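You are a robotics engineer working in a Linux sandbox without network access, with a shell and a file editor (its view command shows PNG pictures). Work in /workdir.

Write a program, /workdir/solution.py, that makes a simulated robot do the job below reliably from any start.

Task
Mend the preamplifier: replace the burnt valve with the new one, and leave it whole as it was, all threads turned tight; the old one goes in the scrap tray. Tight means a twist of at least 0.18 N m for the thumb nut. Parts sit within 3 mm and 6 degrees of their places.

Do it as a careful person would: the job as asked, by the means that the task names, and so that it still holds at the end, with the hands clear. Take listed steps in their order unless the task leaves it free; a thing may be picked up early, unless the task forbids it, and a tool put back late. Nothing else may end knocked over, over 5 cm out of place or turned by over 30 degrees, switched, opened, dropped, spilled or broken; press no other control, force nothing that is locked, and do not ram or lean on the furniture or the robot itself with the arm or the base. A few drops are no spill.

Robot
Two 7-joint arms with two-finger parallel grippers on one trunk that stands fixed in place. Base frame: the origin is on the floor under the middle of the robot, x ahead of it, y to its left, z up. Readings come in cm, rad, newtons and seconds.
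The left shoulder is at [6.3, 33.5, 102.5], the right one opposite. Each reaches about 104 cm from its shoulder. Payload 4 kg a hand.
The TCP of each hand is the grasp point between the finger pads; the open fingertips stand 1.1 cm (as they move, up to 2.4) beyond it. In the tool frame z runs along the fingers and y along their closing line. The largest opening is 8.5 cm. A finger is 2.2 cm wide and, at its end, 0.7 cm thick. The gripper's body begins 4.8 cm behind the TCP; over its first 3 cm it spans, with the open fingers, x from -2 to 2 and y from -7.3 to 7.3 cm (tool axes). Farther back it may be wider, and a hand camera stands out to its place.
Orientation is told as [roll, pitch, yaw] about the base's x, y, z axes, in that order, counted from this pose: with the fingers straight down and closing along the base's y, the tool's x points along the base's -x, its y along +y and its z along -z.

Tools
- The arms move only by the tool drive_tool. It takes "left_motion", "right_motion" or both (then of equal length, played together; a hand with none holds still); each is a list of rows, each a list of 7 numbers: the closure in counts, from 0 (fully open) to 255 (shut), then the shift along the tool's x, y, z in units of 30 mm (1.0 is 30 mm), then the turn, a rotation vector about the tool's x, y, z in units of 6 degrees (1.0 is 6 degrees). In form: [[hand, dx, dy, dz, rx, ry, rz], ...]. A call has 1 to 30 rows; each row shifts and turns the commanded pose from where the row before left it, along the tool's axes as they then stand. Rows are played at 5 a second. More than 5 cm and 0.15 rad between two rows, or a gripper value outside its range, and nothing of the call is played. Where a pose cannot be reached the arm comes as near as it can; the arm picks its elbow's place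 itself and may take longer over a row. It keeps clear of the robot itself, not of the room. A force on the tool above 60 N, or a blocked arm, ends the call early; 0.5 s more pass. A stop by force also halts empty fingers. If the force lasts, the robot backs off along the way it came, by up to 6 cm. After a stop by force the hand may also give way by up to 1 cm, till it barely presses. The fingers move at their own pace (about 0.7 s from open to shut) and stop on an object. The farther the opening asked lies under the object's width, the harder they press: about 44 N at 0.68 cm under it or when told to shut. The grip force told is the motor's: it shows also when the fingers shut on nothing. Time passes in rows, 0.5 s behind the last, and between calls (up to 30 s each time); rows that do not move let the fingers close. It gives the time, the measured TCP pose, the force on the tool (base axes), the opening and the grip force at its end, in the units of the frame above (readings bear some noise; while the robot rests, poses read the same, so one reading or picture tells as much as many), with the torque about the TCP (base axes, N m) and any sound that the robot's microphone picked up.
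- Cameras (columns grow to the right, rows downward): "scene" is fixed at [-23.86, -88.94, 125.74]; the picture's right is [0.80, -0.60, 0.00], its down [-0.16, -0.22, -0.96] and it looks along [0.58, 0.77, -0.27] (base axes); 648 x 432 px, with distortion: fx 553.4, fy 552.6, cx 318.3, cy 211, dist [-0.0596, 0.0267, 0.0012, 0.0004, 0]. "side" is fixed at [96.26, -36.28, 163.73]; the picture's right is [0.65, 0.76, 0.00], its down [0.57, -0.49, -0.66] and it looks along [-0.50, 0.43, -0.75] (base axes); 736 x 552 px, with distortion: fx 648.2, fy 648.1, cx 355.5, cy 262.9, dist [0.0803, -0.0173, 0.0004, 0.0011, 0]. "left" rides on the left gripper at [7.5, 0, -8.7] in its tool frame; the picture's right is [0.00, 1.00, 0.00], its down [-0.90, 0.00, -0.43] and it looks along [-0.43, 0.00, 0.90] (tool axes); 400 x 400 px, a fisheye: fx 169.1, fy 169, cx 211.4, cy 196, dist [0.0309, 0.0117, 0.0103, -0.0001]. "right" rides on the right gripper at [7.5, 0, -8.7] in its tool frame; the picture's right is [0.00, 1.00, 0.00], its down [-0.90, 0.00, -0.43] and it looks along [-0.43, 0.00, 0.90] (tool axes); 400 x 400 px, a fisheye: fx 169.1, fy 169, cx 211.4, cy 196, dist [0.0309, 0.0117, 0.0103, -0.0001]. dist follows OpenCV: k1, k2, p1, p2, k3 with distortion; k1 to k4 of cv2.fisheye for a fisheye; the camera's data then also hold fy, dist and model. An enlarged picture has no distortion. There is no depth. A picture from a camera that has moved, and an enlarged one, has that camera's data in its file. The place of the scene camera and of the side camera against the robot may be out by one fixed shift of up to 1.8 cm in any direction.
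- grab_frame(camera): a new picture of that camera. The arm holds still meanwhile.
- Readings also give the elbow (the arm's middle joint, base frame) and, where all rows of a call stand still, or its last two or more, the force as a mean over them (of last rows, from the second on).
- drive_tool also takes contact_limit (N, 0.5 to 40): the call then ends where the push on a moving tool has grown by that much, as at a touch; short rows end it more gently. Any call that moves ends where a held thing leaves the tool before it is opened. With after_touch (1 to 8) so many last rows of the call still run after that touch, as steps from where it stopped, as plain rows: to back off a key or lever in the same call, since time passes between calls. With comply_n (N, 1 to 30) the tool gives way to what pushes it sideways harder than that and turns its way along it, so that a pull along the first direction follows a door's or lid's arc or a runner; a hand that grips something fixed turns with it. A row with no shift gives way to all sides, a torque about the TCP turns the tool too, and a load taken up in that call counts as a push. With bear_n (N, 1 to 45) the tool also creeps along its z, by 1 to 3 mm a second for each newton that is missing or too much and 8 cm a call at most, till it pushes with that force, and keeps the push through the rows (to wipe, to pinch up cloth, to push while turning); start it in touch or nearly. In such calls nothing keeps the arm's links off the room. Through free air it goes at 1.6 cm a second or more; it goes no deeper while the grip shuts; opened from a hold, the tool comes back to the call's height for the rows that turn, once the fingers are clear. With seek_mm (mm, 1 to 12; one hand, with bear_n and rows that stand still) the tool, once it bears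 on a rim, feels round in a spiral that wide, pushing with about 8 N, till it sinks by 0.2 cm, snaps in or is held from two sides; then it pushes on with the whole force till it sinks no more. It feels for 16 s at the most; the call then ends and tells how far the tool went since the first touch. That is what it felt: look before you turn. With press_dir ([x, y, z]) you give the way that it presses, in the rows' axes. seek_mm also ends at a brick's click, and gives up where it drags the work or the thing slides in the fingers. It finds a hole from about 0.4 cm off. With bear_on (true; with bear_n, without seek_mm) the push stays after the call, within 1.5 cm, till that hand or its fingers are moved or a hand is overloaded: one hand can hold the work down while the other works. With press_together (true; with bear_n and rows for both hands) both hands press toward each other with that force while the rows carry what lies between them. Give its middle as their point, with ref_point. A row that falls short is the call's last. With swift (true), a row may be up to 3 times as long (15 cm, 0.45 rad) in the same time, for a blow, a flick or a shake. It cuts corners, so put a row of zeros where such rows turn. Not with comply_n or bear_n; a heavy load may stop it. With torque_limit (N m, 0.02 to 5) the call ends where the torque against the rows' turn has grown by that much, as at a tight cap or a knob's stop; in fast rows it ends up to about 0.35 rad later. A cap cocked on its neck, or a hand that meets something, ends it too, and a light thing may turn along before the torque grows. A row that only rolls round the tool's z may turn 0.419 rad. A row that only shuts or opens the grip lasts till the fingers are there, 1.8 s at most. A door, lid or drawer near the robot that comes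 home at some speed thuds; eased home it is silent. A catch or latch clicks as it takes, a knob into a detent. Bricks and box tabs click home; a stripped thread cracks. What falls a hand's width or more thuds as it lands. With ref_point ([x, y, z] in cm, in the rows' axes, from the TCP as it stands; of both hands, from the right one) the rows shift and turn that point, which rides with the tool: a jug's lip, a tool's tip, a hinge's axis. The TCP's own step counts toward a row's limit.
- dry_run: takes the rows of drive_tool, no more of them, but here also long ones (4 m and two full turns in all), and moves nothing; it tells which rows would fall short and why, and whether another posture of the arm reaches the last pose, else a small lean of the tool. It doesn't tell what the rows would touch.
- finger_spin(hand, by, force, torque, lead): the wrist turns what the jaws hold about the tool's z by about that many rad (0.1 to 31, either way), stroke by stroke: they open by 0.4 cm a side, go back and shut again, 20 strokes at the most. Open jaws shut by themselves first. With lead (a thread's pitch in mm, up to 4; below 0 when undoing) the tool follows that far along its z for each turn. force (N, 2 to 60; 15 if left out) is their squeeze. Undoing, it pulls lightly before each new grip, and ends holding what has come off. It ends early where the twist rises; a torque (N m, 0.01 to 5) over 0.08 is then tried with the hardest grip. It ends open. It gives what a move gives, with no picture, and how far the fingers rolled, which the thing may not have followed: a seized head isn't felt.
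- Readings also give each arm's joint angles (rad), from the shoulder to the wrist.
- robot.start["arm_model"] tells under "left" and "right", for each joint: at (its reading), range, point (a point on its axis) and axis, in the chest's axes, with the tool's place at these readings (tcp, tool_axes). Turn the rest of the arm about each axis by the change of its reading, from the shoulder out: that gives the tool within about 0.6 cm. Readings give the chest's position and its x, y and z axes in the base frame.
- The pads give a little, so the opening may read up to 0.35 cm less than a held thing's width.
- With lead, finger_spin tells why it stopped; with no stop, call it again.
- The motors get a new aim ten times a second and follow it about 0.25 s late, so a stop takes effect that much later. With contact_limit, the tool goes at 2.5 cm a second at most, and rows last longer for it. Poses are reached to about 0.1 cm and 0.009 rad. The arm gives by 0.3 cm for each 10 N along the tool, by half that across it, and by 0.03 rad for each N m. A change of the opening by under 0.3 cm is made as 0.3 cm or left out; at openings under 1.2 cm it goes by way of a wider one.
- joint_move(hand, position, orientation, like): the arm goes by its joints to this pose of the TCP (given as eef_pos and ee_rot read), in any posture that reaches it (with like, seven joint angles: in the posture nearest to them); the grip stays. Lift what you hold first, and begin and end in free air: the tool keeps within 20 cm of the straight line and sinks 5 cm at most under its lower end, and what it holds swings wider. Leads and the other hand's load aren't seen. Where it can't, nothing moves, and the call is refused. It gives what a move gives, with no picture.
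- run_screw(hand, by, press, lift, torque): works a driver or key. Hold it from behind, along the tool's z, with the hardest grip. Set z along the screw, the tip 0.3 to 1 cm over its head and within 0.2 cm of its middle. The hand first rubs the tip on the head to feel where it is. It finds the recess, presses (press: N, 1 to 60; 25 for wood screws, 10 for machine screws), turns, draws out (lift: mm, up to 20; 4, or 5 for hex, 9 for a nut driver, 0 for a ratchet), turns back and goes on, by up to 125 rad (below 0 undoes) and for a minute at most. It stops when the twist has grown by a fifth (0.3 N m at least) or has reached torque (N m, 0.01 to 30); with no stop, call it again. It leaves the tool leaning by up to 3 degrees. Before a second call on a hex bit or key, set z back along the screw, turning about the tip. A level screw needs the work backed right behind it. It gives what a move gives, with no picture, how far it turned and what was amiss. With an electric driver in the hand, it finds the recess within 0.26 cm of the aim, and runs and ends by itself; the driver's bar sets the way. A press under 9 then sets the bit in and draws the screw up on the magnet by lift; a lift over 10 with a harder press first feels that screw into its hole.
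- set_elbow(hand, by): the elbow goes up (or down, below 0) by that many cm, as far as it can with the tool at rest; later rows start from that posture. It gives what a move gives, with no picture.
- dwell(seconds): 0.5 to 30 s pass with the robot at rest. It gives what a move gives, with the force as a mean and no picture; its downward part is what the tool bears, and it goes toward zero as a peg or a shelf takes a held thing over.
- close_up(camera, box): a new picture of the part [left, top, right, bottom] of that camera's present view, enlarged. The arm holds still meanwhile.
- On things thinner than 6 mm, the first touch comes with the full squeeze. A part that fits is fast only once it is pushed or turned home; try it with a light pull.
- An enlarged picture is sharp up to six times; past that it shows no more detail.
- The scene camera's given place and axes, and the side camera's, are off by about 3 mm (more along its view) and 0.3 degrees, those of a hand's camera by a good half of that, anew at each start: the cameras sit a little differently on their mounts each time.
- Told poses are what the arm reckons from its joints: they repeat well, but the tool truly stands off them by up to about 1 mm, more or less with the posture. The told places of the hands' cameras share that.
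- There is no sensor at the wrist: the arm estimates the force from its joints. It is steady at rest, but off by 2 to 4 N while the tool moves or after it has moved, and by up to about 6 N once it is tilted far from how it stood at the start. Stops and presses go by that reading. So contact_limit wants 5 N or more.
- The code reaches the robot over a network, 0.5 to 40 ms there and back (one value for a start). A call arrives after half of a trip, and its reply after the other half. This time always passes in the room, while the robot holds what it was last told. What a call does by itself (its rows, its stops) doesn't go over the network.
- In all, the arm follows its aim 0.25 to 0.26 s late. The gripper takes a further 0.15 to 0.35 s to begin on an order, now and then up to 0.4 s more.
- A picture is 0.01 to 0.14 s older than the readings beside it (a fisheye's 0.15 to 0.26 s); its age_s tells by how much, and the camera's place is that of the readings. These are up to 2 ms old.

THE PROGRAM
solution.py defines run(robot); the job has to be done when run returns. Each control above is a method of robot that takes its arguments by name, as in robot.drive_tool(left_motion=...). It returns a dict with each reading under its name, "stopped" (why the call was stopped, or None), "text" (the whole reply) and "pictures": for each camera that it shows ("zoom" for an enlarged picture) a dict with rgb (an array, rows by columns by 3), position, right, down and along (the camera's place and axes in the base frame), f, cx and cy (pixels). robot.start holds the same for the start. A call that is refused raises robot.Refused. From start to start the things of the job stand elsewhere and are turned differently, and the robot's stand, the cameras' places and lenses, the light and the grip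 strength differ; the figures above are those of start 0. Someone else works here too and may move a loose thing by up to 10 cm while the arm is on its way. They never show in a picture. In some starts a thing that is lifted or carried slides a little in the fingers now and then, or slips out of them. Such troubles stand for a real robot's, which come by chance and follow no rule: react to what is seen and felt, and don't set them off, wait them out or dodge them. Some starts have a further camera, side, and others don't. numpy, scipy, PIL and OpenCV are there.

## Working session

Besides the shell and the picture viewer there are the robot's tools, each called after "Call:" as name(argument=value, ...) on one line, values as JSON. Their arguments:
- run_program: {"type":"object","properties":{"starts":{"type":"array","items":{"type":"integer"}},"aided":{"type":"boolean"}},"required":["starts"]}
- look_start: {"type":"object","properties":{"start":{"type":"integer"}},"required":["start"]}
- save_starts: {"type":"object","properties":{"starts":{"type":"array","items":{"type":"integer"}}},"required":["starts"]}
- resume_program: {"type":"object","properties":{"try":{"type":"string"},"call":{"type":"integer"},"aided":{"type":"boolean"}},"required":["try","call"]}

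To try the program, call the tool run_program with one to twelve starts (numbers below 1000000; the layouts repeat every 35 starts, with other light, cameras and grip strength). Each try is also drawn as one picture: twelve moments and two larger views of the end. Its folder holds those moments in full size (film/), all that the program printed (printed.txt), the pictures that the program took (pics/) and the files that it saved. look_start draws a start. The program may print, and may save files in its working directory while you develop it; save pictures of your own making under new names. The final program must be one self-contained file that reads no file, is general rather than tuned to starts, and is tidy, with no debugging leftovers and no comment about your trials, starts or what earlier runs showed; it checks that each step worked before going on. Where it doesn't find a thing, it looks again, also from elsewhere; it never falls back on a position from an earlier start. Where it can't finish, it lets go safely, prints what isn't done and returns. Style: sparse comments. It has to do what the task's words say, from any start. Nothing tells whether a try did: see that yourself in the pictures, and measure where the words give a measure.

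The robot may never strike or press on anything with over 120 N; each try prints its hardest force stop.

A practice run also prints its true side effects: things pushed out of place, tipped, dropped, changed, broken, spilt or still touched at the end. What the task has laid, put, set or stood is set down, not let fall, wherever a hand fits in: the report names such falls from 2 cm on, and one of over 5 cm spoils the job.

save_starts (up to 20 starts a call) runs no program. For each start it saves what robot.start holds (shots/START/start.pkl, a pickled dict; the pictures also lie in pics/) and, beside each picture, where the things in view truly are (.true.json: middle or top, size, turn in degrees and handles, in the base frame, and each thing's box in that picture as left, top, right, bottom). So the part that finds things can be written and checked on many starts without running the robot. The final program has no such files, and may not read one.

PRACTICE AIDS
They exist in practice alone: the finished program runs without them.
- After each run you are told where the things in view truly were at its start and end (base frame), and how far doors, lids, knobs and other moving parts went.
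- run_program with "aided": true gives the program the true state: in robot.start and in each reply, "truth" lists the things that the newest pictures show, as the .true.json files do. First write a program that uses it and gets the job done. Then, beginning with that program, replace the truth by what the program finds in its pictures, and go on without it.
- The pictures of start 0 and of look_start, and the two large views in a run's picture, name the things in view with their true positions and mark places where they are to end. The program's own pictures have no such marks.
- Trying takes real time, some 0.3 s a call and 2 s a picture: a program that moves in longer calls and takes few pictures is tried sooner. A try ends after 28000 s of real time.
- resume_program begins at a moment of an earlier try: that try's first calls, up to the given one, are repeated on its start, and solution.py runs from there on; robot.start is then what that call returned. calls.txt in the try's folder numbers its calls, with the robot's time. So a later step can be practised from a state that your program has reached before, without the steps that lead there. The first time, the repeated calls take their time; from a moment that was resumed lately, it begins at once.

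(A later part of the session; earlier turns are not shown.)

Call:
resume_program(try="036_start108", call=262, aided=true)

```text
start 108: the program ran to its end; ended at 1073 s after 251 calls; force stops 0; side effects: none; picture: runs/037_start108/film.png
truly, at the start (base frame, cm): preamplifier chassis middle [57.0, -46.5, 84.1], turned -135.0 degrees; valve cage middle [55.6, -45.2, 85.4], turned -135.0 degrees; valve middle [58.8, -42.0, 85.0], turned -135.0 degrees; valve middle [55.6, -45.2, 85.0], turned -135.0 degrees; valve middle [47.9, -62.1, 80.9], turned -135.0 degrees; thumb nut middle [61.4, -39.3, 90.6], turned -135.0 degrees; thumb nut middle [49.9, -51.0, 90.6], turned -135.0 degrees; burnt valve middle [52.5, -48.4, 85.0], turned -135.0 degrees; scrap tray top [35.4, -63.4, 77.3], turned -135.0 degrees; scrap tray middle [35.4, -63.4, 78.4], turned -135.0 degrees
truly, at the end (base frame, cm): preamplifier chassis middle [57.0, -46.5, 84.1], turned -135.0 degrees; valve cage middle [55.6, -45.2, 85.4], turned -135.0 degrees; valve middle [58.8, -42.0, 85.0], turned -135.0 degrees; valve middle [55.6, -45.2, 85.0], turned -135.0 degrees; valve middle [47.9, -62.1, 80.9], turned -135.0 degrees; thumb nut middle [70.2, -32.1, 77.7], turned 158.0 degrees; thumb nut middle [40.6, -54.1, 77.7], turned -139.0 degrees; burnt valve middle [52.5, -48.4, 85.0], turned -135.0 degrees; scrap tray top [32.6, -65.1, 77.3], turned -128.0 degrees; scrap tray middle [32.6, -65.1, 78.4], turned -128.0 degrees; preamplifier service board middle [57.0, -46.5, 77.1], turned -135.0 degrees; disc writer write button middle [49.0, -75.4, 80.2], slid to -0.0 (shut 0.0, open 0.2); cassette deck input knob middle [61.2, -67.5, 83.1], turned to 162.0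 degrees (shut 0.0, open 270.0); cassette deck dub button middle [65.1, -61.5, 82.6], slid to -0.0 (shut 0.0, open 0.2); cassette deck stop button middle [67.9, -58.7, 82.6], slid to -0.0 (shut 0.0, open 0.2); disc writer verify button middle [40.8, -83.6, 80.2], slid to -0.0 (shut 0.0, open 0.2)
truly, parts that move: cassette deck stop button slides from 0 (shut) to 2 (open) mm: -0 at the start, -0 to -0 on the way, -0 at the end; cassette deck forward button slides from 0 (shut) to 2 (open) mm: -0 at the start, -0 to -0 on the way, -0 at the end; cassette deck dub button slides from 0 (shut) to 2 (open) mm: -0 at the start, -0 to -0 on the way, -0 at the end; cassette deck play button slides from 0 (shut) to 2 (open) mm: -0 at the start, -0 to -0 on the way, -0 at the end; cassette deck rewind button slides from 0 (shut) to 2 (open) mm: -0 at the start, -0 to -0 on the way, -0 at the end; cassette deck input knob turns from 0 (shut) to 270 (open) degrees: 162 at the start, 162 to 162 on the way, 162 at the end; cassette deck power switch turns from 0 (shut) to 50 (open) degrees: 0 at the start, 0 to 0 on the way, 0 at the end; cable tester test button slides from 0 (shut) to 2 (open) mm: -0 at the start, -0 to -0 on the way, -0 at the end
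Trouble none: nut at [9.33, -0.04, 15.5] y-5.00 t36.7,1.8
Trouble: the right nut left the fingers.
Trouble: something is in the way of the right hand.
Trouble: something is in the way of the right hand.
Trouble: the right nut left the fingers.
Trouble none: True
```

```bash
cd /workdir && cat runs/037_start108/log.txt | cut -c1-220 | head -330
```

```text
   #2 r drive n1  p[49.75, -51.05, 95.45] w4.35 F[-0.4, -1.2, -2.7] q[-1.0, 0.8, -1.2, 1.5, 0.8, 1.4, 3.0]
   #3 r drive n25  p[48.65, -43.17, 96.94] w4.35 F[3.4, -0.8, -0.9] q[-0.5, 0.4, -0.4, 1.6, 0.2, 1.1, -0.2]
   #4 r drive n1  p[48.66, -43.32, 96.85] w4.35 F[2.8, 0.4, -0.9] q[-0.5, 0.4, -0.4, 1.6, 0.2, 1.1, -0.2]
  fit #6 fit_amplifier [55.84, -44.96, 76.86] y-134.50 t0.0,0.0 share [0.8, 0.8, 0.41] moved [-0.13, -0.0, -0.0] y0.10 t-0.0,-0.0 | inA [-0.27, -0.01, -0.04] y0.50 t-0.0,-0.0
  fit #7 sight:hunt [49.43, -51.35, 91.49] y-134.50 t-0.0,-0.0 share [0.39, 0.29, 0.27] moved [0.85, -0.09, 0.08] y0.00 t0.0,0.0 | thumb nut err[-0.07, -0.05, -1.71] tilt39
   #8 r drive n9  p[48.62, -43.65, 96.83] w4.35 F[0.8, 1.4, -1.5] q[-0.3, 0.4, -0.1, 1.6, 0.0, 1.1, -1.2]
   #9 r drive n1  p[48.72, -43.62, 96.92] w4.35 F[0.5, -0.4, -1.2] q[-0.3, 0.4, -0.1, 1.6, 0.0, 1.1, -1.2]
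   #12 r drive n8  p[42.76, -48.06, 96.18] w4.35 F[2.4, 1.7, -1.0] q[-0.6, 0.3, -0.3, 1.8, 0.1, 1.1, -0.1]
   #13 r drive n1  p[42.86, -48.0, 96.38] w4.35 F[1.1, 0.4, -1.6] q[-0.6, 0.3, -0.3, 1.8, 0.1, 1.1, -0.1]
  fit #15 pose_at:nut_sightings [49.55, -51.26, 92.66] y-0.00 t-0.0,0.0 share [0.57, 0.37, 0.35] moved [-0.09, -0.37, -0.2] y-0.00 t-0.0,0.0 | thumb nut err[0.05, 0.04, -0.54] tilt39
  fit #15 pose_at:nut_sightings [49.88, -51.5, 92.54] y-33.79 t-0.0,0.0 share [0.55, 0.51, 0.48] moved [-0.37, -0.61, -0.37] y-33.79 t-0.0,0.0 | thumb nut err[0.38, -0.2, -0.66] tilt39
  fit #15 pose_at:nut_sightings [49.95, -50.92, 92.39] y42.54 t-0.0,-0.0 share [0.42, 0.37, 0.37] moved [-0.59, -0.03, -0.12] y42.54 t-0.0,-0.0 | thumb nut err[0.45, 0.38, -0.81] tilt39
  fit #15 pose_at:nut_sightings [49.57, -51.25, 91.31] y0.00 t0.0,0.0 share [0.51, 0.43, 0.4] moved [-0.07, -0.36, 0.05] y0.00 t0.0,0.0 | thumb nut err[0.07, 0.05, -1.89] tilt39
  fit #16 sight:hunt [49.27, -51.59, 92.36] y-139.50 t-0.0,-0.0 share [0.81, 0.81, 0.39] moved [0.01, 0.01, -0.01] y1.41 t0.0,0.0 | thumb nut err[-0.23, -0.29, -0.84] tilt39
Trouble none: nut at [9.33, -0.04, 15.5] y-5.00 t36.7,1.8
   #17 r drive n12  p[47.01, -54.09, 95.54] w4.35 F[1.9, 0.9, 0.9] q[-1.2, 0.5, -0.7, 1.7, -0.1, 1.0, 1.5]
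   #18 r drive n1  p[46.88, -53.96, 95.57] w4.35 F[3.2, 0.2, 0.4] q[-1.2, 0.5, -0.7, 1.7, -0.0, 1.0, 1.4]
   #19 r drive n1  p[46.88, -53.95, 95.56] w4.35 F[3.0, 0.0, 0.5] q[-1.2, 0.5, -0.7, 1.7, -0.0, 1.0, 1.4]
  fit #21 sight:locate [49.25, -51.59, 92.24] y-140.80 t0.0,0.0 share [0.77, 0.77, 0.35] moved [0.02, -0.01, -0.13] y-1.30 t-0.0,-0.0 | thumb nut err[-0.25, -0.29, -0.96] tilt39
   #22 r drive n1  p[49.02, -51.86, 96.26] w4.35 F[1.0, -0.3, -0.5] q[-1.2, 0.5, -0.7, 1.7, -0.1, 1.0, 1.4]
   #23 r drive n1  p[49.01, -51.81, 96.27] w4.35 F[-0.3, 0.8, -0.7] q[-1.2, 0.5, -0.7, 1.7, -0.1, 1.0, 1.4]
  fit #25 sight:locate [49.28, -51.57, 92.42] y-141.86 t-0.0,-0.0 share [0.77, 0.77, 0.41] moved [-0.04, 0.01, 0.06] y-1.06 t0.0,0.0 | thumb nut err[-0.22, -0.27, -0.78] tilt39
  LOC #25 right nut True [49.26, -51.6, 92.36] y-141.86 t-25.5,-26.4 by [-0.01, -0.01, 0.0] thumb nut err[-0.24, -0.3, -0.84]
   #26 r drive n1  p[48.99, -51.82, 96.25] w4.35 F[-0.3, 0.3, -0.7] q[-1.2, 0.5, -0.7, 1.7, -0.1, 1.0, 1.4]
   #27 r drive n5 {'contact_limit': 8.0} p[49.07, -51.89, 94.27] w4.35 F[1.6, 0.7, 0.9] q[-1.1, 0.6, -0.7, 1.7, -0.1, 0.9, 1.4]
   #28 r drive n1  p[49.02, -51.81, 94.26] w4.35 F[1.4, -0.3, -0.2] q[-1.1, 0.6, -0.7, 1.7, -0.1, 0.9, 1.4]
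   #29 r drive n7 {'contact_limit': 6.0} p[49.02, -51.81, 93.05] w4.35 F[1.9, 0.2, 1.2] q[-1.1, 0.6, -0.7, 1.7, -0.0, 0.9, 1.4]
   #30 r drive n1  p[49.0, -51.81, 93.49] w4.35 F[1.9, 0.6, -0.9] q[-1.1, 0.6, -0.7, 1.7, -0.0, 0.9, 1.4]
   #31 r drive n1  p[49.12, -51.85, 93.52] w4.35 F[1.0, 0.9, -0.2] q[-1.1, 0.6, -0.7, 1.7, -0.0, 0.9, 1.4]
   #32 r drive n1  p[49.09, -51.81, 93.54] w4.35 F[1.1, 0.9, -0.4] q[-1.1, 0.6, -0.7, 1.7, -0.0, 0.9, 1.4]
   #33 r drive n1  p[49.0, -51.89, 93.54] w4.35 F[1.2, 1.7, 0.2] q[-1.1, 0.6, -0.7, 1.7, -0.0, 0.9, 1.4]
   #34 r drive n1  p[48.97, -51.87, 93.56] w2.53 F[2.9, 0.0, 0.3] q[-1.1, 0.6, -0.7, 1.7, -0.0, 0.9, 1.4]
   #35 r drive n8  p[48.96, -51.85, 96.59] w0.00 F[0.8, 0.4, -2.7] q[-1.2, 0.5, -0.7, 1.7, -0.1, 1.0, 1.4] stopped=stopped in row 8 (right hand): the held thing left the tool; the commanded pose is now the measured one h
Trouble: the right nut left the fingers.
   #37 r drive n1  p[48.96, -51.87, 96.58] w4.35 F[0.8, 1.0, -2.9] q[-1.2, 0.5, -0.7, 1.7, -0.1, 1.0, 1.4]
   #38 r drive n11  p[48.71, -43.25, 96.83] w4.35 F[-0.1, 0.3, -0.8] q[-0.5, 0.4, -0.3, 1.6, 0.1, 1.1, -0.1]
   #39 r drive n1  p[48.63, -43.14, 96.95] w4.35 F[0.0, 0.8, -2.1] q[-0.5, 0.4, -0.3, 1.6, 0.1, 1.1, -0.1]
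  fit #41 fit_amplifier [55.82, -44.97, 76.86] y-134.48 t0.0,0.0 share [0.82, 0.82] moved [0.02, -0.0, -0.0] y0.02 t-0.0,-0.0 | inA [-0.25, -0.02, -0.04] y0.52 t-0.0,-0.0
  fit #42 sight:hunt [50.55, -50.32, 91.32] y-134.48 t0.0,-0.0 share [0.2, 0.2, 0.15] moved [-0.69, -0.02, -0.09] y-0.00 t0.0,0.0 | burnt valve err[-1.95, -1.92, 2.42] tilt0
   #43 r drive n7  p[44.04, -55.04, 96.84] w4.35 F[0.6, 1.3, -0.5] q[-0.8, 0.4, -0.5, 1.6, 0.2, 1.1, 1.0]
   #44 r drive n1  p[44.04, -55.05, 96.84] w4.35 F[0.6, 1.2, -0.4] q[-0.8, 0.4, -0.4, 1.6, 0.2, 1.1, 1.0]
   #47 r drive n10  p[32.75, -53.6, 95.4] w4.35 F[2.2, 0.2, -2.5] q[-0.8, 0.2, -0.2, 2.0, 0.0, 1.0, -0.0]
   #48 r drive n1  p[32.91, -53.6, 95.31] w4.35 F[0.5, 0.1, -0.8] q[-0.8, 0.2, -0.2, 2.0, 0.0, 1.0, -0.0]
  fit #50 pose_at:nut_sightings [38.74, -57.87, 78.24] y0.00 t-0.0,0.0 share [0.94, 0.34, 0.34] moved [0.09, 0.26, -0.22] y0.00 t-0.0,0.0 | thumb nut err[0.14, 0.13, -0.26] tilt180
  fit #50 pose_at:nut_sightings [38.74, -57.88, 78.6] y17.33 t-0.0,-0.0 share [0.53, 0.52, 0.51] moved [-0.51, 0.25, 0.08] y17.33 t-0.0,-0.0 | thumb nut err[0.14, 0.12, 0.1] tilt180
  fit #50 pose_at:nut_sightings [39.1, -57.74, 78.09] y21.99 t-0.0,-0.0 share [0.42, 0.38, 0.38] moved [-0.44, 0.39, -0.02] y21.99 t-0.0,-0.0 | thumb nut err[0.5, 0.26, -0.41] tilt180
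  fit #50 pose_at:nut_sightings [38.75, -57.89, 76.87] y0.00 t0.0,-0.0 share [0.93, 0.32, 0.29] moved [0.11, 0.24, 0.01] y0.00 t0.0,-0.0 | thumb nut err[0.15, 0.11, -1.63] tilt180
  fit #51 sight:hunt [38.75, -57.88, 76.85] y90.00 t0.0,-0.0 share [0.93, 0.93, 0.32] moved [0.0, -0.0, -0.01] y0.00 t-0.0,-0.0 | thumb nut err[0.15, 0.12, -1.65] tilt180
   #52 r drive n2  p[33.54, -52.62, 95.29] w4.35 F[0.7, -1.7, -1.7] q[-0.8, 0.2, -0.2, 2.0, 0.0, 1.0, -0.2]
   #53 r drive n1  p[33.56, -52.63, 95.27] w4.35 F[0.4, -1.8, -2.2] q[-0.8, 0.2, -0.2, 2.0, 0.0, 1.0, -0.2]
   #54 r drive n1  p[33.55, -52.63, 95.27] w4.35 F[0.4, -1.9, -2.0] q[-0.8, 0.2, -0.2, 2.0, 0.0, 1.0, -0.2]
  fit #56 sight:locate [38.76, -57.88, 76.89] y0.00 t0.0,-0.0 share [0.96, 0.96, 0.3] moved [0.01, 0.0, 0.04] y0.00 t0.0,-0.0 | thumb nut err[0.16, 0.12, -1.61] tilt180
   #57 r drive n1  p[33.56, -52.61, 95.38] w4.35 F[0.5, -1.4, -3.2] q[-0.8, 0.2, -0.2, 2.0, 0.0, 1.0, -0.2]
   #58 r drive n3  p[38.8, -57.91, 95.27] w4.35 F[0.9, 1.0, 1.2] q[-0.8, 0.3, -0.2, 1.8, 0.1, 1.0, -0.2]
   #59 r drive n27 {'contact_limit': 8.0} p[38.89, -57.91, 82.04] w4.40 F[0.8, -0.2, 6.1] q[-0.7, 0.6, -0.1, 1.9, 0.1, 0.6, -0.2]
   #60 r drive n1  p[38.8, -57.99, 81.98] w4.40 F[2.0, -1.3, 7.2] q[-0.7, 0.6, -0.1, 1.9, 0.1, 0.6, -0.2]
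  fit #62 sight:locate [38.71, -57.86, 76.88] y0.00 t0.0,-0.0 share [0.86, 0.85, 0.43] moved [-0.05, 0.02, 0.02] y0.00 t0.0,-0.0 | thumb nut err[0.11, 0.14, -1.62] tilt180
  LOC #62 right nut True [38.74, -57.9, 76.86] y0.00 t-0.0,0.0 by [-0.01, -0.01, 0.0] thumb nut err[0.14, 0.1, -1.64]
   #63 r drive n1  p[38.76, -57.96, 81.98] w4.40 F[2.5, -2.1, 7.4] q[-0.7, 0.6, -0.1, 1.9, 0.1, 0.6, -0.2]
   #64 r drive n5 {'contact_limit': 8.0} p[38.73, -57.88, 81.94] w4.40 F[0.5, 1.5, 0.6] q[-0.8, 0.6, -0.1, 1.9, 0.1, 0.6, -0.2] stopped=stopped in row 3 (right hand): the force on the tool changed by as much as was asked
Trouble: something is in the way of the right hand.
   #66 r drive n1  p[38.71, -57.78, 81.92] w5.41 F[0.5, 0.9, -0.3] q[-0.7, 0.6, -0.1, 1.9, 0.1, 0.6, -0.2]
   #67 r drive n4  p[38.64, -57.81, 95.32] w5.41 F[1.0, 0.4, -1.0] q[-0.8, 0.3, -0.2, 1.8, 0.1, 1.0, -0.2]
   #68 r drive n4  p[31.66, -55.98, 95.33] w5.41 F[1.4, -1.0, -0.2] q[-0.9, 0.2, -0.2, 2.0, 0.1, 1.0, 0.4]
   #69 r drive n1  p[31.65, -55.98, 95.31] w5.41 F[1.2, -1.1, -0.6] q[-0.9, 0.2, -0.2, 2.0, 0.1, 1.0, 0.4]
   #70 r drive n1  p[31.65, -55.97, 95.31] w4.40 F[0.8, -1.0, -0.6] q[-0.9, 0.2, -0.2, 2.0, 0.1, 1.0, 0.4]
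  fit #72 sight:locate [38.74, -57.87, 76.92] y-0.00 t0.0,0.0 share [0.96, 0.96, 0.3] moved [-0.0, 0.03, 0.06] y-0.00 t0.0,0.0 | thumb nut err[0.14, 0.13, -1.58] tilt180
   #73 r drive n3  p[38.77, -57.8, 95.31] w4.40 F[-1.6, 1.2, -1.3] q[-0.9, 0.4, -0.3, 1.8, 0.1, 1.0, 0.3]
   #74 r drive n27 {'contact_limit': 8.0} p[38.76, -57.86, 82.01] w4.40 F[2.0, -0.5, 3.9] q[-0.8, 0.6, -0.2, 1.9, 0.2, 0.6, 0.2]
   #75 r drive n1  p[38.75, -57.96, 81.99] w4.40 F[2.2, -0.1, 5.9] q[-0.8, 0.6, -0.2, 1.9, 0.2, 0.7, 0.2]
  fit #77 sight:locate [38.66, -57.84, 76.84] y0.00 t0.0,0.0 share [0.85, 0.83, 0.39] moved [-0.08, 0.03, -0.02] y0.00 t0.0,0.0 | thumb nut err[0.06, 0.16, -1.66] tilt180
  LOC #77 right nut True [38.74, -57.86, 76.86] y0.00 t-0.0,-0.0 by [-0.0, 0.04, 0.0] thumb nut err[0.14, 0.14, -1.64]
   #78 r drive n1  p[38.78, -57.88, 81.97] w4.40 F[2.9, -0.4, 5.5] q[-0.8, 0.6, -0.2, 1.9, 0.2, 0.7, 0.2]
   #79 r drive n5 {'contact_limit': 8.0} p[38.92, -58.05, 81.7] w4.40 F[1.5, 1.7, -0.2] q[-0.8, 0.6, -0.2, 1.9, 0.2, 0.6, 0.2] stopped=stopped in row 4 (right hand): the force on the tool changed by as much as was asked;
Trouble: something is in the way of the right hand.
   #81 r drive n1  p[38.94, -58.04, 81.76] w5.41 F[1.7, 2.0, 0.3] q[-0.8, 0.6, -0.2, 1.9, 0.2, 0.6, 0.2]
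   #82 r drive n4  p[38.93, -57.98, 95.25] w5.41 F[1.4, -1.0, -1.7] q[-0.8, 0.4, -0.2, 1.8, 0.1, 1.0, 0.3]
   #83 r drive n1  p[38.96, -57.96, 95.38] w5.41 F[1.3, -0.6, -2.8] q[-0.8, 0.4, -0.2, 1.8, 0.1, 1.0, 0.3]
   #84 r drive n4  p[33.53, -52.62, 95.3] w5.41 F[3.4, -1.1, 0.3] q[-0.8, 0.2, -0.2, 2.0, 0.0, 1.0, -0.2]
   #85 r drive n1  p[33.6, -52.61, 95.31] w5.41 F[2.9, -1.0, -1.0] q[-0.8, 0.2, -0.2, 2.0, 0.0, 1.0, -0.2]
   #86 r drive n1  p[33.6, -52.61, 95.31] w4.40 F[2.9, -1.0, -0.8] q[-0.8, 0.2, -0.2, 2.0, 0.0, 1.0, -0.2]
  fit #88 sight:locate [38.73, -57.85, 76.82] y0.00 t-0.0,0.0 share [0.96, 0.96, 0.32] moved [-0.01, 0.01, -0.04] y0.00 t-0.0,0.0 | thumb nut err[0.13, 0.15, -1.68] tilt180
   #89 r drive n3  p[38.71, -57.91, 95.24] w4.40 F[0.8, 2.0, -1.0] q[-0.8, 0.3, -0.1, 1.8, 0.1, 1.0, -0.2]
   #90 r drive n27 {'contact_limit': 8.0} p[38.72, -57.86, 82.05] w4.40 F[0.1, 0.4, 0.9] q[-0.8, 0.6, -0.1, 1.9, 0.1, 0.6, -0.2]
   #91 r drive n1  p[38.71, -57.84, 81.98] w4.40 F[0.6, 1.8, -0.3] q[-0.7, 0.6, -0.1, 1.9, 0.1, 0.6, -0.2]
  fit #93 sight:locate [38.68, -57.86, 76.87] y-0.00 t0.0,-0.0 share [0.88, 0.88, 0.43] moved [-0.05, -0.01, 0.01] y-0.00 t0.0,-0.0 | thumb nut err[0.08, 0.14, -1.63] tilt180
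  LOC #93 right nut True [38.7, -57.88, 76.86] y0.00 t-0.0,-0.0 by [-0.04, -0.02, 0.0] thumb nut err[0.1, 0.12, -1.64]
   #94 r drive n1  p[38.74, -57.88, 81.96] w4.40 F[0.5, 0.3, -1.4] q[-0.7, 0.6, -0.1, 1.9, 0.1, 0.6, -0.2]
   #95 r drive n5 {'contact_limit': 8.0} p[38.75, -57.84, 79.85] w4.40 F[3.2, 0.6, 0.6] q[-0.7, 0.6, -0.1, 2.0, 0.1, 0.6, -0.2]
   #96 r drive n1  p[38.7, -57.84, 79.95] w4.40 F[2.6, 0.8, -0.3] q[-0.7, 0.6, -0.1, 2.0, 0.1, 0.6, -0.2]
   #97 r drive n7 {'contact_limit': 6.0} p[38.68, -57.83, 79.08] w4.40 F[2.1, 0.8, -0.5] q[-0.7, 0.6, -0.1, 2.0, 0.1, 0.6, -0.2] stopped=stopped in row 7 (right hand): the force on the tool changed by as much as was aske
   #98 r drive n1  p[38.67, -57.97, 79.41] w4.40 F[1.7, 1.0, -3.0] q[-0.7, 0.6, -0.1, 2.0, 0.1, 0.6, -0.2]
   #99 r drive n1  p[38.69, -57.83, 79.39] w4.40 F[2.1, 0.2, -1.5] q[-0.7, 0.6, -0.1, 2.0, 0.1, 0.6, -0.2]
   #100 r drive n1  p[38.71, -57.84, 79.39] w2.59 F[1.1, -1.0, -1.3] q[-0.7, 0.6, -0.1, 2.0, 0.1, 0.6, -0.2]
   #101 r drive n8  p[38.68, -57.83, 82.32] w2.59 F[0.6, 1.4, -3.3] q[-0.7, 0.6, -0.1, 1.9, 0.1, 0.7, -0.2]
   #102 r drive n7  p[38.7, -57.84, 95.52] w2.59 F[1.1, 0.0, -2.9] q[-0.8, 0.3, -0.1, 1.8, 0.1, 1.1, -0.2]
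   #103 r drive n8  p[40.67, -54.01, 95.51] w2.59 F[1.6, -2.8, -0.2] q[-0.5, 0.3, 0.1, 1.8, -0.0, 1.0, -1.2]
   #104 r drive n1  p[40.53, -53.98, 95.59] w2.59 F[1.2, -2.3, 0.0] q[-0.5, 0.3, 0.1, 1.8, -0.0, 1.0, -1.2]
  fit #106 sight_load [40.62, -53.95, 93.2] y-91.62 t0.1,0.9 share [0.69, 0.69, 0.59] moved [-0.03, -0.07, -0.15] y-0.00 t-0.9,-0.0 | thumb nut err[0.12, 0.05, -1.5] tilt180
   #107 r drive n30 {'contact_limit': 8.0} p[40.56, -54.07, 80.89] w0.00 F[1.8, 0.0, -0.3] q[-0.5, 0.6, 0.1, 2.0, -0.0, 0.6, -1.3] stopped=stopped in row 30 (right hand): the held thing left the tool; the commanded pose 
Trouble: the right nut left the fingers.
   #109 r drive n1  p[40.54, -54.06, 80.92] w4.40 F[2.2, 0.0, -0.6] q[-0.5, 0.6, 0.1, 2.0, -0.0, 0.6, -1.3]
   #110 r drive n5  p[40.55, -54.06, 95.36] w4.40 F[2.3, -0.7, -0.9] q[-0.5, 0.3, 0.1, 1.8, -0.0, 1.0, -1.3]
   #111 r drive n10  p[34.36, -50.25, 96.79] w4.40 F[5.2, -1.8, -0.3] q[-0.6, 0.2, -0.1, 2.0, 0.0, 1.0, -0.0]
   #112 r drive n1  p[34.33, -50.23, 96.88] w4.40 F[3.6, -0.8, -1.1] q[-0.6, 0.2, -0.1, 2.0, 0.0, 1.0, -0.0]
   #115 r drive n1  p[34.8, -50.09, 95.29] w4.40 F[0.4, 0.8, -0.1] q[-0.6, 0.2, -0.1, 2.0, 0.0, 1.0, -0.0]
  fit #117 pose_at:nut_sightings [40.66, -53.97, 78.46] y-0.00 t-0.0,-0.0 share [0.94, 0.38, 0.36] moved [-0.44, -0.11, 0.01] y-0.00 t-0.0,-0.0 | thumb nut err[0.16, 0.13, -0.04] tilt180
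  fit #117 pose_at:nut_sightings [41.05, -53.86, 78.44] y29.81 t0.0,0.0 share [0.51, 0.47, 0.45] moved [-0.66, -0.01, -0.08] y29.81 t0.0,0.0 | thumb nut err[0.55, 0.24, -0.06] tilt180
  fit #117 pose_at:nut_sightings [41.05, -54.08, 77.98] y-19.93 t-0.0,0.0 share [0.44, 0.35, 0.35] moved [-0.95, -0.22, -0.13] y-19.93 t-0.0,0.0 | thumb nut err[0.55, 0.02, -0.52] tilt180
  fit #117 pose_at:nut_sightings [40.64, -53.99, 77.02] y0.00 t-0.0,-0.0 share [0.91, 0.35, 0.32] moved [-0.46, -0.13, 0.16] y0.00 t-0.0,-0.0 | thumb nut err[0.14, 0.11, -1.48] tilt180
  fit #118 sight:hunt [40.65, -53.99, 77.04] y90.00 t-0.0,-0.0 share [0.92, 0.92, 0.3] moved [0.0, -0.01, 0.18] y-0.00 t-0.0,0.0 | thumb nut err[0.15, 0.11, -1.46] tilt180
   #119 r drive n1  p[34.3, -50.19, 95.29] w4.40 F[3.2, 2.1, -0.6] q[-0.6, 0.2, -0.1, 2.0, 0.0, 1.0, 0.0]
   #120 r drive n1  p[34.33, -50.19, 95.31] w4.40 F[3.2, 2.5, -0.5] q[-0.6, 0.2, -0.1, 2.0, 0.0, 1.0, 0.0]
  fit #122 sight:locate [40.64, -53.99, 76.99] y-0.00 t-0.0,-0.0 share [0.88, 0.88, 0.27] moved [-0.01, -0.0, 0.13] y-0.00 t-0.0,-0.0 | thumb nut err[0.14, 0.11, -1.51] tilt180
   #123 r drive n15  p[39.98, -54.71, 95.55] w4.40 F[0.5, 1.3, 0.2] q[-1.4, 0.5, -0.4, 1.9, -0.6, 1.0, 2.1]
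   #124 r drive n27 {'contact_limit': 8.0} p[39.96, -54.64, 82.12] w4.40 F[0.7, -0.4, 1.3] q[-1.4, 0.8, -0.4, 2.0, -0.6, 0.7, 2.3]
   #125 r drive n1  p[39.95, -54.64, 82.11] w4.40 F[0.8, -0.3, 1.3] q[-1.4, 0.8, -0.4, 2.0, -0.6, 0.7, 2.3]
< truncated lines 118-121 >
...0} p[39.95, -54.68, 80.21] w4.40 F[1.7, -0.9, 0.0] q[-1.4, 0.8, -0.4, 2.0, -0.6, 0.7, 2.3]
   #130 r drive n1  p[39.94, -54.68, 80.2] w4.40 F[1.8, -0.8, 0.1] q[-1.4, 0.8, -0.4, 2.0, -0.6, 0.7, 2.3]
   #131 r drive n7 {'contact_limit': 6.0} p[39.95, -54.7, 79.25] w4.40 F[0.4, 0.3, 2.7] q[-1.4, 0.9, -0.4, 2.0, -0.6, 0.7, 2.3] stopped=stopped in row 7 (right hand): the force on the tool changed by as much as was asked
   #132 r drive n1  p[39.96, -54.67, 79.56] w4.40 F[0.3, -1.4, -0.6] q[-1.4, 0.8, -0.5, 2.0, -0.6, 0.6, 2.3]
   #133 r drive n1  p[39.96, -54.69, 79.56] w4.40 F[0.7, -1.1, -0.8] q[-1.4, 0.8, -0.5, 2.0, -0.6, 0.6, 2.3]
   #134 r drive n1  p[39.97, -54.68, 79.58] w2.56 F[1.2, -0.8, 0.2] q[-1.4, 0.8, -0.5, 2.0, -0.6, 0.6, 2.3]
   #135 r drive n8  p[39.97, -54.75, 82.59] w2.56 F[-0.2, 1.0, -3.0] q[-1.4, 0.8, -0.5, 2.0, -0.6, 0.7, 2.3]
   #136 r drive n7  p[39.92, -54.82, 95.72] w2.56 F[2.3, -0.3, -1.3] q[-1.4, 0.5, -0.5, 1.9, -0.5, 1.1, 2.1]
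   #137 r drive n20  p[40.23, -52.18, 95.51] w2.56 F[2.4, -2.3, -2.6] q[-0.0, 0.3, -0.2, 2.3, 1.3, 1.0, 0.6]
   #138 r drive n1  p[40.09, -52.27, 95.5] w2.56 F[3.1, -1.1, -2.0] q[-0.0, 0.3, -0.2, 2.3, 1.3, 1.0, 0.7]
  fit #140 sight_load [40.92, -54.81, 94.72] y-74.54 t15.2,-55.2 share [0.82, 0.82, 0.78] moved [-0.03, 0.12, -0.1] y-0.00 t-1.7,0.0 | thumb nut err[0.32, -0.71, -1.38] tilt90
   #141 r drive n30 {'contact_limit': 8.0} p[39.99, -52.4, 80.88] w2.56 F[0.8, 0.1, -2.3] q[-0.0, 0.8, -0.1, 2.4, 1.8, 0.9, -0.0]
   #142 r drive n1 {'contact_limit': 8.0} p[39.97, -52.4, 80.46] w2.56 F[2.0, -0.8, -2.7] q[-0.0, 0.8, -0.1, 2.4, 1.8, 0.9, -0.0]
   #143 r drive n1  p[40.07, -52.32, 80.46] w2.56 F[1.4, -1.5, -3.0] q[-0.0, 0.8, -0.1, 2.4, 1.8, 0.9, -0.0]
  fit #145 sight_load [40.89, -54.89, 79.58] y-74.71 t15.0,-55.3 share [0.83, 0.83, 0.82] moved [-0.01, 0.01, 0.04] y-0.00 t-0.1,0.0 | thumb nut err[0.29, -0.69, -1.42] tilt92
   #146 r drive n1  p[39.98, -52.25, 80.45] w2.56 F[1.6, -1.9, -3.5] q[-0.0, 0.8, -0.1, 2.4, 1.8, 1.0, -0.0]
   #147 r drive n1  p[39.98, -52.25, 80.44] w2.56 F[1.8, -1.9, -3.5] q[-0.0, 0.8, -0.1, 2.4, 1.8, 1.0, -0.0]
   #148 r drive n1  p[39.99, -52.28, 80.44] w2.56 F[2.2, -1.1, -3.7] q[-0.0, 0.8, -0.1, 2.4, 1.8, 1.0, -0.1]
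   #149 r drive n1  p[39.99, -52.3, 80.54] w2.56 F[2.4, -1.7, -3.9] q[-0.0, 0.8, -0.1, 2.4, 1.8, 0.9, -0.0]
   #150 r drive n12 {'contact_limit': 6.0} p[40.02, -52.32, 79.28] w2.56 F[0.9, -3.1, -1.7] q[-0.0, 0.8, -0.1, 2.4, 1.8, 1.0, -0.1] stopped=stopped in row 9 (right hand): the force on the tool changed by as much as was a
   #151 r drive n1  p[39.97, -52.31, 79.31] w4.45 F[-1.7, -1.9, -2.3] q[-0.0, 0.8, -0.1, 2.4, 1.8, 1.0, -0.1]
   #152 r drive n5  p[39.98, -52.29, 95.36] w4.48 F[2.5, 1.5, -5.8] q[-0.0, 0.3, -0.2, 2.3, 1.3, 0.9, 0.7]
   #153 r drive n1  p[40.02, -52.28, 95.47] w4.48 F[2.4, 1.3, -5.5] q[-0.0, 0.3, -0.2, 2.3, 1.3, 0.9, 0.7]
   #154 r drive n30  p[40.81, -47.69, 96.84] w4.48 F[2.1, -0.4, -2.8] q[-0.3, 0.2, 0.2, 1.9, -0.0, 1.0, -1.0]
   #155 r drive n1  p[40.8, -47.55, 96.88] w4.48 F[2.3, 1.0, 0.4] q[-0.3, 0.2, 0.2, 1.8, -0.0, 1.1, -1.1]
   #156 r drive n1  p[40.77, -47.41, 96.82] w4.48 F[3.8, -0.5, -0.5] q[-0.3, 0.2, 0.2, 1.8, -0.0, 1.1, -1.1]
   #159 r drive n8  p[35.1, -50.24, 95.35] w4.48 F[1.0, 0.9, -0.5] q[-0.5, 0.2, 0.1, 2.0, -0.0, 1.0, 0.0]
   #160 r drive n1  p[34.98, -50.17, 95.34] w4.48 F[0.5, 0.3, -1.2] q[-0.5, 0.2, 0.1, 2.0, -0.0, 1.0, 0.0]
  fit #162 pose_at:nut_sightings [41.0, -53.94, 78.4] y0.00 t-0.0,-0.0 share [0.52, 0.44, 0.43] moved [-0.35, 0.01, -0.06] y0.00 t-0.0,-0.0 | thumb nut err[0.2, 0.06, -1.4] tilt90
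  fit #162 pose_at:nut_sightings [41.47, -54.23, 78.58] y22.60 t-0.0,-0.0 share [0.49, 0.46, 0.47] moved [-0.49, -0.27, 0.06] y22.60 t-0.0,-0.0 | thumb nut err[0.67, -0.23, -1.22] tilt90
  fit #162 pose_at:nut_sightings [41.17, -54.65, 78.17] y-72.42 t0.0,-0.0 share [0.84, 0.54, 0.35] moved [-1.08, -0.7, 0.06] y-72.42 t0.0,-0.0 | thumb nut err[0.37, -0.65, -1.63] tilt90
  fit #162 pose_at:nut_sightings [40.53, -54.38, 76.8] y0.00 t0.0,0.0 share [0.5, 0.49, 0.47] moved [-0.82, -0.43, -0.06] y0.00 t0.0,0.0 | thumb nut err[-0.27, -0.38, -3.0] tilt90
  fit #163 sight:hunt [41.23, -54.69, 78.12] y-72.46 t0.0,-0.0 share [0.95, 0.95, 0.68] moved [0.05, 0.05, 0.01] y-0.04 t0.0,-0.0 | thumb nut err[0.43, -0.69, -1.68] tilt90
   #164 r drive n9  p[38.34, -44.94, 95.51] w4.48 F[0.6, 0.7, 0.4] q[-0.5, 0.4, 0.1, 1.7, -0.3, 1.3, -0.5]
   #165 r drive n1  p[38.19, -44.9, 95.65] w4.48 F[0.7, 1.7, 0.2] q[-0.5, 0.4, 0.1, 1.8, -0.3, 1.3, -0.5]
   #166 r drive n1  p[38.19, -44.89, 95.63] w4.48 F[0.7, 1.7, 0.1] q[-0.5, 0.4, 0.1, 1.8, -0.3, 1.3, -0.5]
  fit #168 sight:locate [41.24, -54.76, 78.02] y-71.91 t-0.0,0.0 share [0.92, 0.92, 0.64] moved [0.07, -0.01, -0.09] y0.55 t-0.0,-0.0 | thumb nut err[0.44, -0.76, -1.78] tilt90
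   #169 r drive n3  p[41.37, -54.91, 95.51] w4.48 F[1.3, 2.5, -0.6] q[-0.6, 0.6, 0.2, 1.4, -0.3, 1.5, -0.4]
   #170 r drive n27 {'contact_limit': 8.0} p[41.44, -54.84, 82.38] w4.48 F[-0.3, 1.2, 2.2] q[-0.6, 0.8, 0.1, 1.6, -0.3, 1.2, -0.3]
   #171 r drive n1  p[41.25, -54.96, 82.32] w4.48 F[0.1, 1.8, 2.1] q[-0.6, 0.8, 0.1, 1.6, -0.3, 1.2, -0.3]
  fit #173 sight:locate [41.18, -54.62, 78.03] y-70.85 t-0.0,0.0 share [0.8, 0.76, 0.33] moved [-0.15, -0.01, -0.08] y1.07 t-0.0,-0.0 | thumb nut err[0.38, -0.62, -1.77] tilt90
  LOC #173 right nut True [41.23, -54.76, 78.11] y-70.85 t18.8,-54.1 by [0.0, -0.07, -0.0] thumb nut err[0.43, -0.76, -1.69]
   #174 r drive n1  p[41.26, -54.84, 82.36] w4.48 F[-1.1, 1.0, 0.8] q[-0.6, 0.8, 0.1, 1.6, -0.3, 1.2, -0.3]
   #175 r drive n4 {'contact_limit': 8.0} p[41.27, -54.86, 80.4] w4.48 F[3.7, 0.0, 1.7] q[-0.6, 0.8, 0.1, 1.6, -0.3, 1.1, -0.3]
   #176 r drive n1  p[41.29, -54.86, 80.43] w4.48 F[3.6, 0.6, 1.7] q[-0.6, 0.8, 0.1, 1.6, -0.3, 1.1, -0.3]
   #177 r drive n7 {'contact_limit': 6.0} p[41.3, -54.91, 79.32] w4.48 F[1.1, -0.7, 5.2] q[-0.6, 0.8, 0.1, 1.6, -0.3, 1.1, -0.3]
   #178 r drive n1  p[41.23, -54.86, 79.63] w4.48 F[2.7, -0.7, -1.4] q[-0.6, 0.8, 0.1, 1.6, -0.3, 1.1, -0.3]
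   #179 r drive n1  p[41.24, -54.87, 79.61] w4.48 F[2.8, 0.1, 0.0] q[-0.6, 0.8, 0.1, 1.6, -0.3, 1.1, -0.3]
   #180 r drive n1  p[41.31, -54.92, 79.72] w4.48 F[0.9, -0.1, -0.9] q[-0.6, 0.8, 0.1, 1.6, -0.3, 1.1, -0.3]
   #181 r drive n1  p[41.27, -54.83, 79.73] w4.48 F[0.5, 0.6, -1.9] q[-0.6, 0.8, 0.1, 1.6, -0.3, 1.1, -0.3]
   #182 r drive n1  p[41.27, -54.81, 79.71] w2.40 F[0.3, 0.4, -1.8] q[-0.6, 0.8, 0.1, 1.6, -0.3, 1.1, -0.3]
   #183 r drive n8  p[41.26, -54.78, 82.75] w2.40 F[0.4, 3.0, -2.8] q[-0.6, 0.8, 0.1, 1.6, -0.3, 1.2, -0.3]
   #184 r drive n7  p[41.17, -54.84, 95.88] w2.40 F[0.5, 0.5, -2.2] q[-0.6, 0.6, 0.2, 1.4, -0.3, 1.5, -0.4]
   #185 r drive n23  p[40.89, -54.47, 95.82] w2.40 F[1.0, 1.5, 0.5] q[-1.1, 0.7, -0.7, 1.4, 0.1, 1.5, 2.3]
   #186 r drive n1  p[40.65, -54.53, 95.77] w2.40 F[1.1, 1.6, 0.6] q[-1.1, 0.7, -0.7, 1.4, 0.1, 1.4, 2.3]
  fit #188 sight_load [40.49, -53.34, 94.58] y105.27 t-10.3,36.7 share [0.84, 0.66, 0.66] moved [-0.01, 0.13, 0.08] y0.00 t1.2,0.0 | thumb nut err[-0.01, 0.66, -1.22] tilt43
   #189 r drive n30 {'contact_limit': 8.0} p[40.63, -54.57, 81.27] w2.40 F[2.1, 1.0, 2.1] q[-1.1, 0.9, -0.6, 1.6, 0.2, 1.1, 2.3]
   #190 r drive n1  p[40.62, -54.52, 81.3] w2.40 F[1.1, 0.5, 1.6] q[-1.1, 0.9, -0.6, 1.6, 0.2, 1.1, 2.3]
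  fit #192 sight_load [40.47, -53.41, 80.07] y105.33 t-10.7,37.8 share [0.86, 0.86, 0.86] moved [-0.01, -0.01, 0.01] y0.00 t-0.2,-0.0 | thumb nut err[-0.03, 0.59, -1.23] tilt44
   #193 r drive n1  p[40.68, -54.58, 81.28] w2.40 F[2.0, 0.5, 0.1] q[-1.1, 0.9, -0.6, 1.6, 0.2, 1.1, 2.3]
   #194 r drive n1  p[40.64, -54.57, 81.23] w2.40 F[1.6, -0.2, -0.6] q[-1.1, 0.9, -0.6, 1.6, 0.2, 1.1, 2.3]
   #195 r drive n1  p[40.68, -54.46, 81.23] w2.40 F[1.7, 0.7, -0.3] q[-1.1, 0.9, -0.6, 1.6, 0.2, 1.1, 2.3]
   #196 r drive n1  p[40.59, -54.54, 81.19] w2.40 F[2.7, 0.5, -0.6] q[-1.1, 0.9, -0.6, 1.6, 0.2, 1.1, 2.3]
   #197 r drive n11 {'contact_limit': 6.0} p[40.59, -54.57, 79.71] w2.40 F[0.6, 0.4, 0.1] q[-1.1, 0.9, -0.6, 1.6, 0.2, 1.1, 2.3] stopped=stopped in row 11 (right hand): the force on the tool changed by as much as was ask
   #198 r drive n1  p[40.59, -54.57, 79.71] w4.40 F[0.2, 0.4, -0.1] q[-1.1, 0.9, -0.6, 1.6, 0.2, 1.1, 2.3]
   #199 r drive n5  p[40.67, -54.51, 95.6] w4.40 F[2.5, -0.6, 1.1] q[-1.1, 0.7, -0.7, 1.5, 0.1, 1.4, 2.3]
   #200 r drive n13  p[33.84, -56.7, 96.89] w4.40 F[2.4, -0.3, -1.0] q[-1.0, 0.2, -0.3, 1.9, 0.1, 1.1, 1.1]
   #201 r drive n1  p[33.87, -56.67, 96.87] w4.40 F[2.3, 0.2, -0.9] q[-1.0, 0.2, -0.3, 1.9, 0.1, 1.1, 1.1]
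   #204 r drive n8  p[34.32, -49.84, 95.32] w4.40 F[2.9, -0.6, 0.3] q[-0.7, 0.2, -0.2, 2.0, 0.0, 1.0, -0.0]
   #205 r drive n1  p[34.28, -49.79, 95.27] w4.40 F[1.9, -0.9, -0.1] q[-0.7, 0.2, -0.2, 2.0, 0.0, 1.0, -0.0]
  fit #207 pose_at:nut_sightings [40.46, -53.5, 78.46] y0.00 t-0.0,0.0 share [0.52, 0.51, 0.48] moved [-0.19, 0.1, 0.0] y0.00 t-0.0,0.0 | thumb nut err[-0.04, 0.6, -1.24] tilt42
  fit #207 pose_at:nut_sightings [40.54, -53.49, 78.41] y-72.46 t0.0,-0.0 share [0.71, 0.59, 0.38] moved [-0.72, 0.12, -0.1] y-72.46 t0.0,-0.0 | thumb nut err[0.04, 0.61, -1.29] tilt42
  fit #207 pose_at:nut_sightings [40.11, -52.12, 78.19] y-44.28 t0.0,-0.0 share [0.4, 0.37, 0.36] moved [-1.44, 1.48, 0.08] y-44.28 t0.0,-0.0 | thumb nut err[-0.39, 1.98, -1.51] tilt42
  fit #207 pose_at:nut_sightings [40.68, -53.79, 77.01] y0.00 t0.0,0.0 share [0.4, 0.35, 0.34] moved [0.03, -0.19, 0.15] y0.00 t0.0,0.0 | thumb nut err[0.18, 0.31, -2.69] tilt42
  fit #208 sight:hunt [40.46, -53.48, 78.24] y117.49 t0.0,-0.0 share [0.97, 0.97, 0.43] moved [-0.0, -0.0, 0.02] y-0.26 t-0.0,0.0 | thumb nut err[-0.04, 0.62, -1.46] tilt42
   #209 r drive n1  p[34.08, -49.69, 95.32] w4.40 F[3.3, -0.6, -0.6] q[-0.7, 0.2, -0.2, 2.0, 0.0, 1.0, -0.0]
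   #210 r drive n1  p[34.08, -49.69, 95.32] w4.40 F[3.4, -0.8, -0.9] q[-0.7, 0.2, -0.2, 2.0, 0.0, 1.0, -0.0]
  fit #212 sight:locate [40.48, -53.47, 78.25] y118.07 t0.0,-0.0 share [0.98, 0.98, 0.41] moved [-0.01, -0.02, 0.03] y0.58 t-0.0,0.0 | thumb nut err[-0.02, 0.63, -1.45] tilt42
   #213 r drive n12  p[40.18, -52.22, 95.33] w4.40 F[-0.1, -1.1, -2.5] q[0.5, 0.3, 0.4, 2.3, 1.2, 0.8, -2.4]
   #214 r drive n27 {'contact_limit': 8.0} p[40.16, -52.2, 81.95] w4.40 F[3.4, -2.7, -1.6] q[-0.5, 1.0, -0.9, 2.4, 1.7, 1.6, -3.1]
   #215 r drive n1  p[40.07, -52.24, 81.86] w4.40 F[3.5, -2.6, -1.5] q[-0.5, 1.1, -0.9, 2.4, 1.7, 1.6, -3.1]
  fit #217 sight:locate [40.37, -53.47, 78.4] y117.63 t0.0,-0.0 share [0.86, 0.83, 0.25] moved [0.05, 0.1, 0.18] y-0.44 t-0.0,0.0 | thumb nut err[-0.13, 0.63, -1.3] tilt42
  LOC #217 right nut True [40.37, -53.5, 78.22] y117.63 t-9.7,35.2 by [-0.09, -0.02, 0.0] thumb nut err[-0.13, 0.6, -1.48]
   #218 r drive n1  p[40.02, -52.17, 81.85] w4.40 F[3.0, -2.6, -2.3] q[-0.5, 1.1, -0.9, 2.4, 1.7, 1.7, -3.1]
   #219 r drive n4 {'contact_limit': 8.0} p[39.99, -52.21, 79.96] w4.40 F[2.6, -1.5, -2.9] q[-0.6, 1.3, -1.1, 2.4, 1.8, 1.9, -3.1]
   #220 r drive n1  p[40.09, -52.28, 79.93] w4.40 F[1.6, -1.0, -3.0] q[-0.6, 1.3, -1.1, 2.4, 1.8, 1.9, -3.1]
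   #221 r drive n7 {'contact_limit': 6.0} p[39.99, -52.23, 79.3] w4.40 F[2.4, -0.9, -2.0] q[-0.6, 1.3, -1.1, 2.4, 1.8, 2.0, -3.1] stopped=stopped in row 6 (right hand): the force on the tool changed by as much as was ask
   #222 r drive n1  p[40.1, -52.24, 79.63] w4.40 F[0.7, -1.1, -3.0] q[-0.6, 1.3, -1.1, 2.4, 1.8, 1.9, -3.1]
   #223 r drive n1  p[40.02, -52.15, 79.56] w4.40 F[1.5, -0.7, -2.9] q[-0.6, 1.3, -1.1, 2.4, 1.8, 1.9, -3.1]
   #224 r drive n1  p[40.09, -52.24, 79.55] w4.40 F[1.4, -0.7, -2.1] q[-0.6, 1.3, -1.1, 2.4, 1.8, 1.9, -3.1]
   #225 r drive n1  p[39.98, -52.3, 79.66] w4.40 F[1.5, -0.4, -2.3] q[-0.6, 1.3, -1.1, 2.4, 1.8, 2.0, -3.1]
   #226 r drive n1  p[39.98, -52.25, 79.66] w2.40 F[0.3, -1.4, -3.2] q[-0.6, 1.3, -1.1, 2.4, 1.8, 1.9, -3.1]
   #227 r drive n8  p[39.98, -52.26, 82.63] w2.40 F[2.4, -2.5, -4.8] q[-0.6, 1.1, -1.0, 2.4, 1.7, 1.7, -3.0]
   #228 r drive n7  p[39.99, -52.31, 96.29] w2.40 F[2.9, -2.8, -4.5] q[-0.8, 0.7, -1.4, 2.3, 1.4, 1.7, -2.6]
   #229 r drive n24  p[40.49, -54.12, 96.53] w2.40 F[0.2, 1.0, -2.8] q[-1.4, 1.2, -2.0, 1.7, 1.1, 1.7, 0.6]
   #230 r drive n1  p[40.58, -54.02, 96.53] w2.40 F[0.7, 0.2, -2.7] q[-1.4, 1.2, -2.0, 1.7, 1.1, 1.7, 0.6]
  fit #232 sight_load [40.76, -53.87, 94.51] y-104.55 t-1.2,-2.0 share [0.69, 0.6, 0.57] moved [0.03, 0.08, 0.1] y-0.00 t2.4,0.0 | thumb nut err[0.06, 0.03, -0.39] tilt2
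   #233 r drive n30 {'contact_limit': 8.0} p[40.54, -54.08, 81.94] w2.40 F[-0.1, 0.4, 2.6] q[-1.4, 1.4, -1.7, 1.9, 1.3, 1.6, 0.6]
   #234 r drive n1  p[40.47, -54.14, 82.01] w2.40 F[-0.1, 0.2, 0.3] q[-1.4, 1.4, -1.7, 1.9, 1.3, 1.6, 0.6]
  fit #236 sight_load [40.56, -54.01, 80.04] y-104.51 t-0.2,-0.5 share [0.7, 0.68, 0.57] moved [0.0, -0.05, -0.08] y0.00 t0.9,-0.0 | thumb nut err[0.06, 0.09, -0.26] tilt1
   #237 r drive n1  p[40.58, -54.03, 81.9] w2.40 F[-0.1, -0.7, -2.0] q[-1.4, 1.4, -1.7, 1.9, 1.3, 1.6, 0.5]
   #238 r drive n1  p[40.47, -54.12, 81.86] w2.40 F[0.7, -0.7, -1.4] q[-1.4, 1.4, -1.7, 1.9, 1.3, 1.6, 0.5]
   #239 r drive n1  p[40.49, -54.13, 81.95] w2.40 F[1.2, 0.6, -1.5] q[-1.4, 1.4, -1.7, 1.9, 1.3, 1.6, 0.5]
   #240 r drive n1  p[40.56, -54.05, 81.95] w2.40 F[1.3, 1.1, -1.4] q[-1.4, 1.4, -1.7, 1.9, 1.3, 1.6, 0.5]
   #241 r drive n12 {'contact_limit': 6.0} p[40.57, -54.07, 80.28] w2.40 F[1.7, 1.2, 1.6] q[-1.4, 1.5, -1.7, 1.9, 1.4, 1.6, 0.5] stopped=stopped in row 11 (right hand): the force on the tool changed by as much as was ask
   #242 r drive n1  p[40.57, -54.07, 80.28] w4.40 F[1.8, 1.2, 1.2] q[-1.4, 1.5, -1.7, 1.9, 1.4, 1.6, 0.5]
   #243 r drive n5  p[40.62, -54.17, 95.47] w4.40 F[1.9, 0.9, -0.4] q[-1.4, 1.2, -1.9, 1.7, 1.1, 1.7, 0.6]
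   #244 r drive n13  p[34.33, -50.11, 96.8] w4.40 F[0.6, 0.6, -2.0] q[-1.5, 0.8, -1.7, 1.9, 0.8, 1.4, -0.9]
   #245 r drive n1  p[34.25, -50.15, 96.88] w4.40 F[0.4, 0.7, -2.2] q[-1.5, 0.8, -1.7, 1.9, 0.8, 1.4, -0.9]
   #248 r drive n1  p[34.89, -50.02, 95.27] w4.40 F[0.4, -1.4, 1.0] q[-1.5, 0.8, -1.7, 2.0, 0.8, 1.4, -0.9]
  fit #250 pose_at:nut_sightings [40.75, -53.91, 78.7] y0.00 t-0.0,0.0 share [0.93, 0.26, 0.26] moved [-0.39, -0.1, 0.24] y0.00 t-0.0,0.0 | thumb nut err[0.15, 0.19, 0.2] tilt0
  fit #250 pose_at:nut_sightings [40.78, -53.9, 78.65] y-24.30 t-0.0,0.0 share [0.43, 0.43, 0.42] moved [-0.97, -0.09, 0.13] y-24.30 t-0.0,0.0 | thumb nut err[0.18, 0.2, 0.15] tilt0
  fit #250 pose_at:nut_sightings [40.13, -52.08, 78.19] y-43.71 t0.0,-0.0 share [0.36, 0.31, 0.29] moved [-1.91, 1.74, 0.08] y-43.71 t0.0,-0.0 | thumb nut err[-0.47, 2.02, -0.31] tilt0
  fit #250 pose_at:nut_sightings [40.74, -53.9, 77.21] y0.00 t-0.0,0.0 share [0.61, 0.24, 0.23] moved [-0.4, -0.09, 0.35] y0.00 t-0.0,0.0 | thumb nut err[0.14, 0.2, -1.29] tilt0
  fit #251 sight:hunt [40.74, -53.92, 78.72] y0.00 t0.0,0.0 share [0.93, 0.93, 0.26] moved [0.0, -0.0, 0.26] y0.00 t0.0,0.0 | thumb nut err[0.14, 0.18, 0.22] tilt0
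Trouble none: True
```

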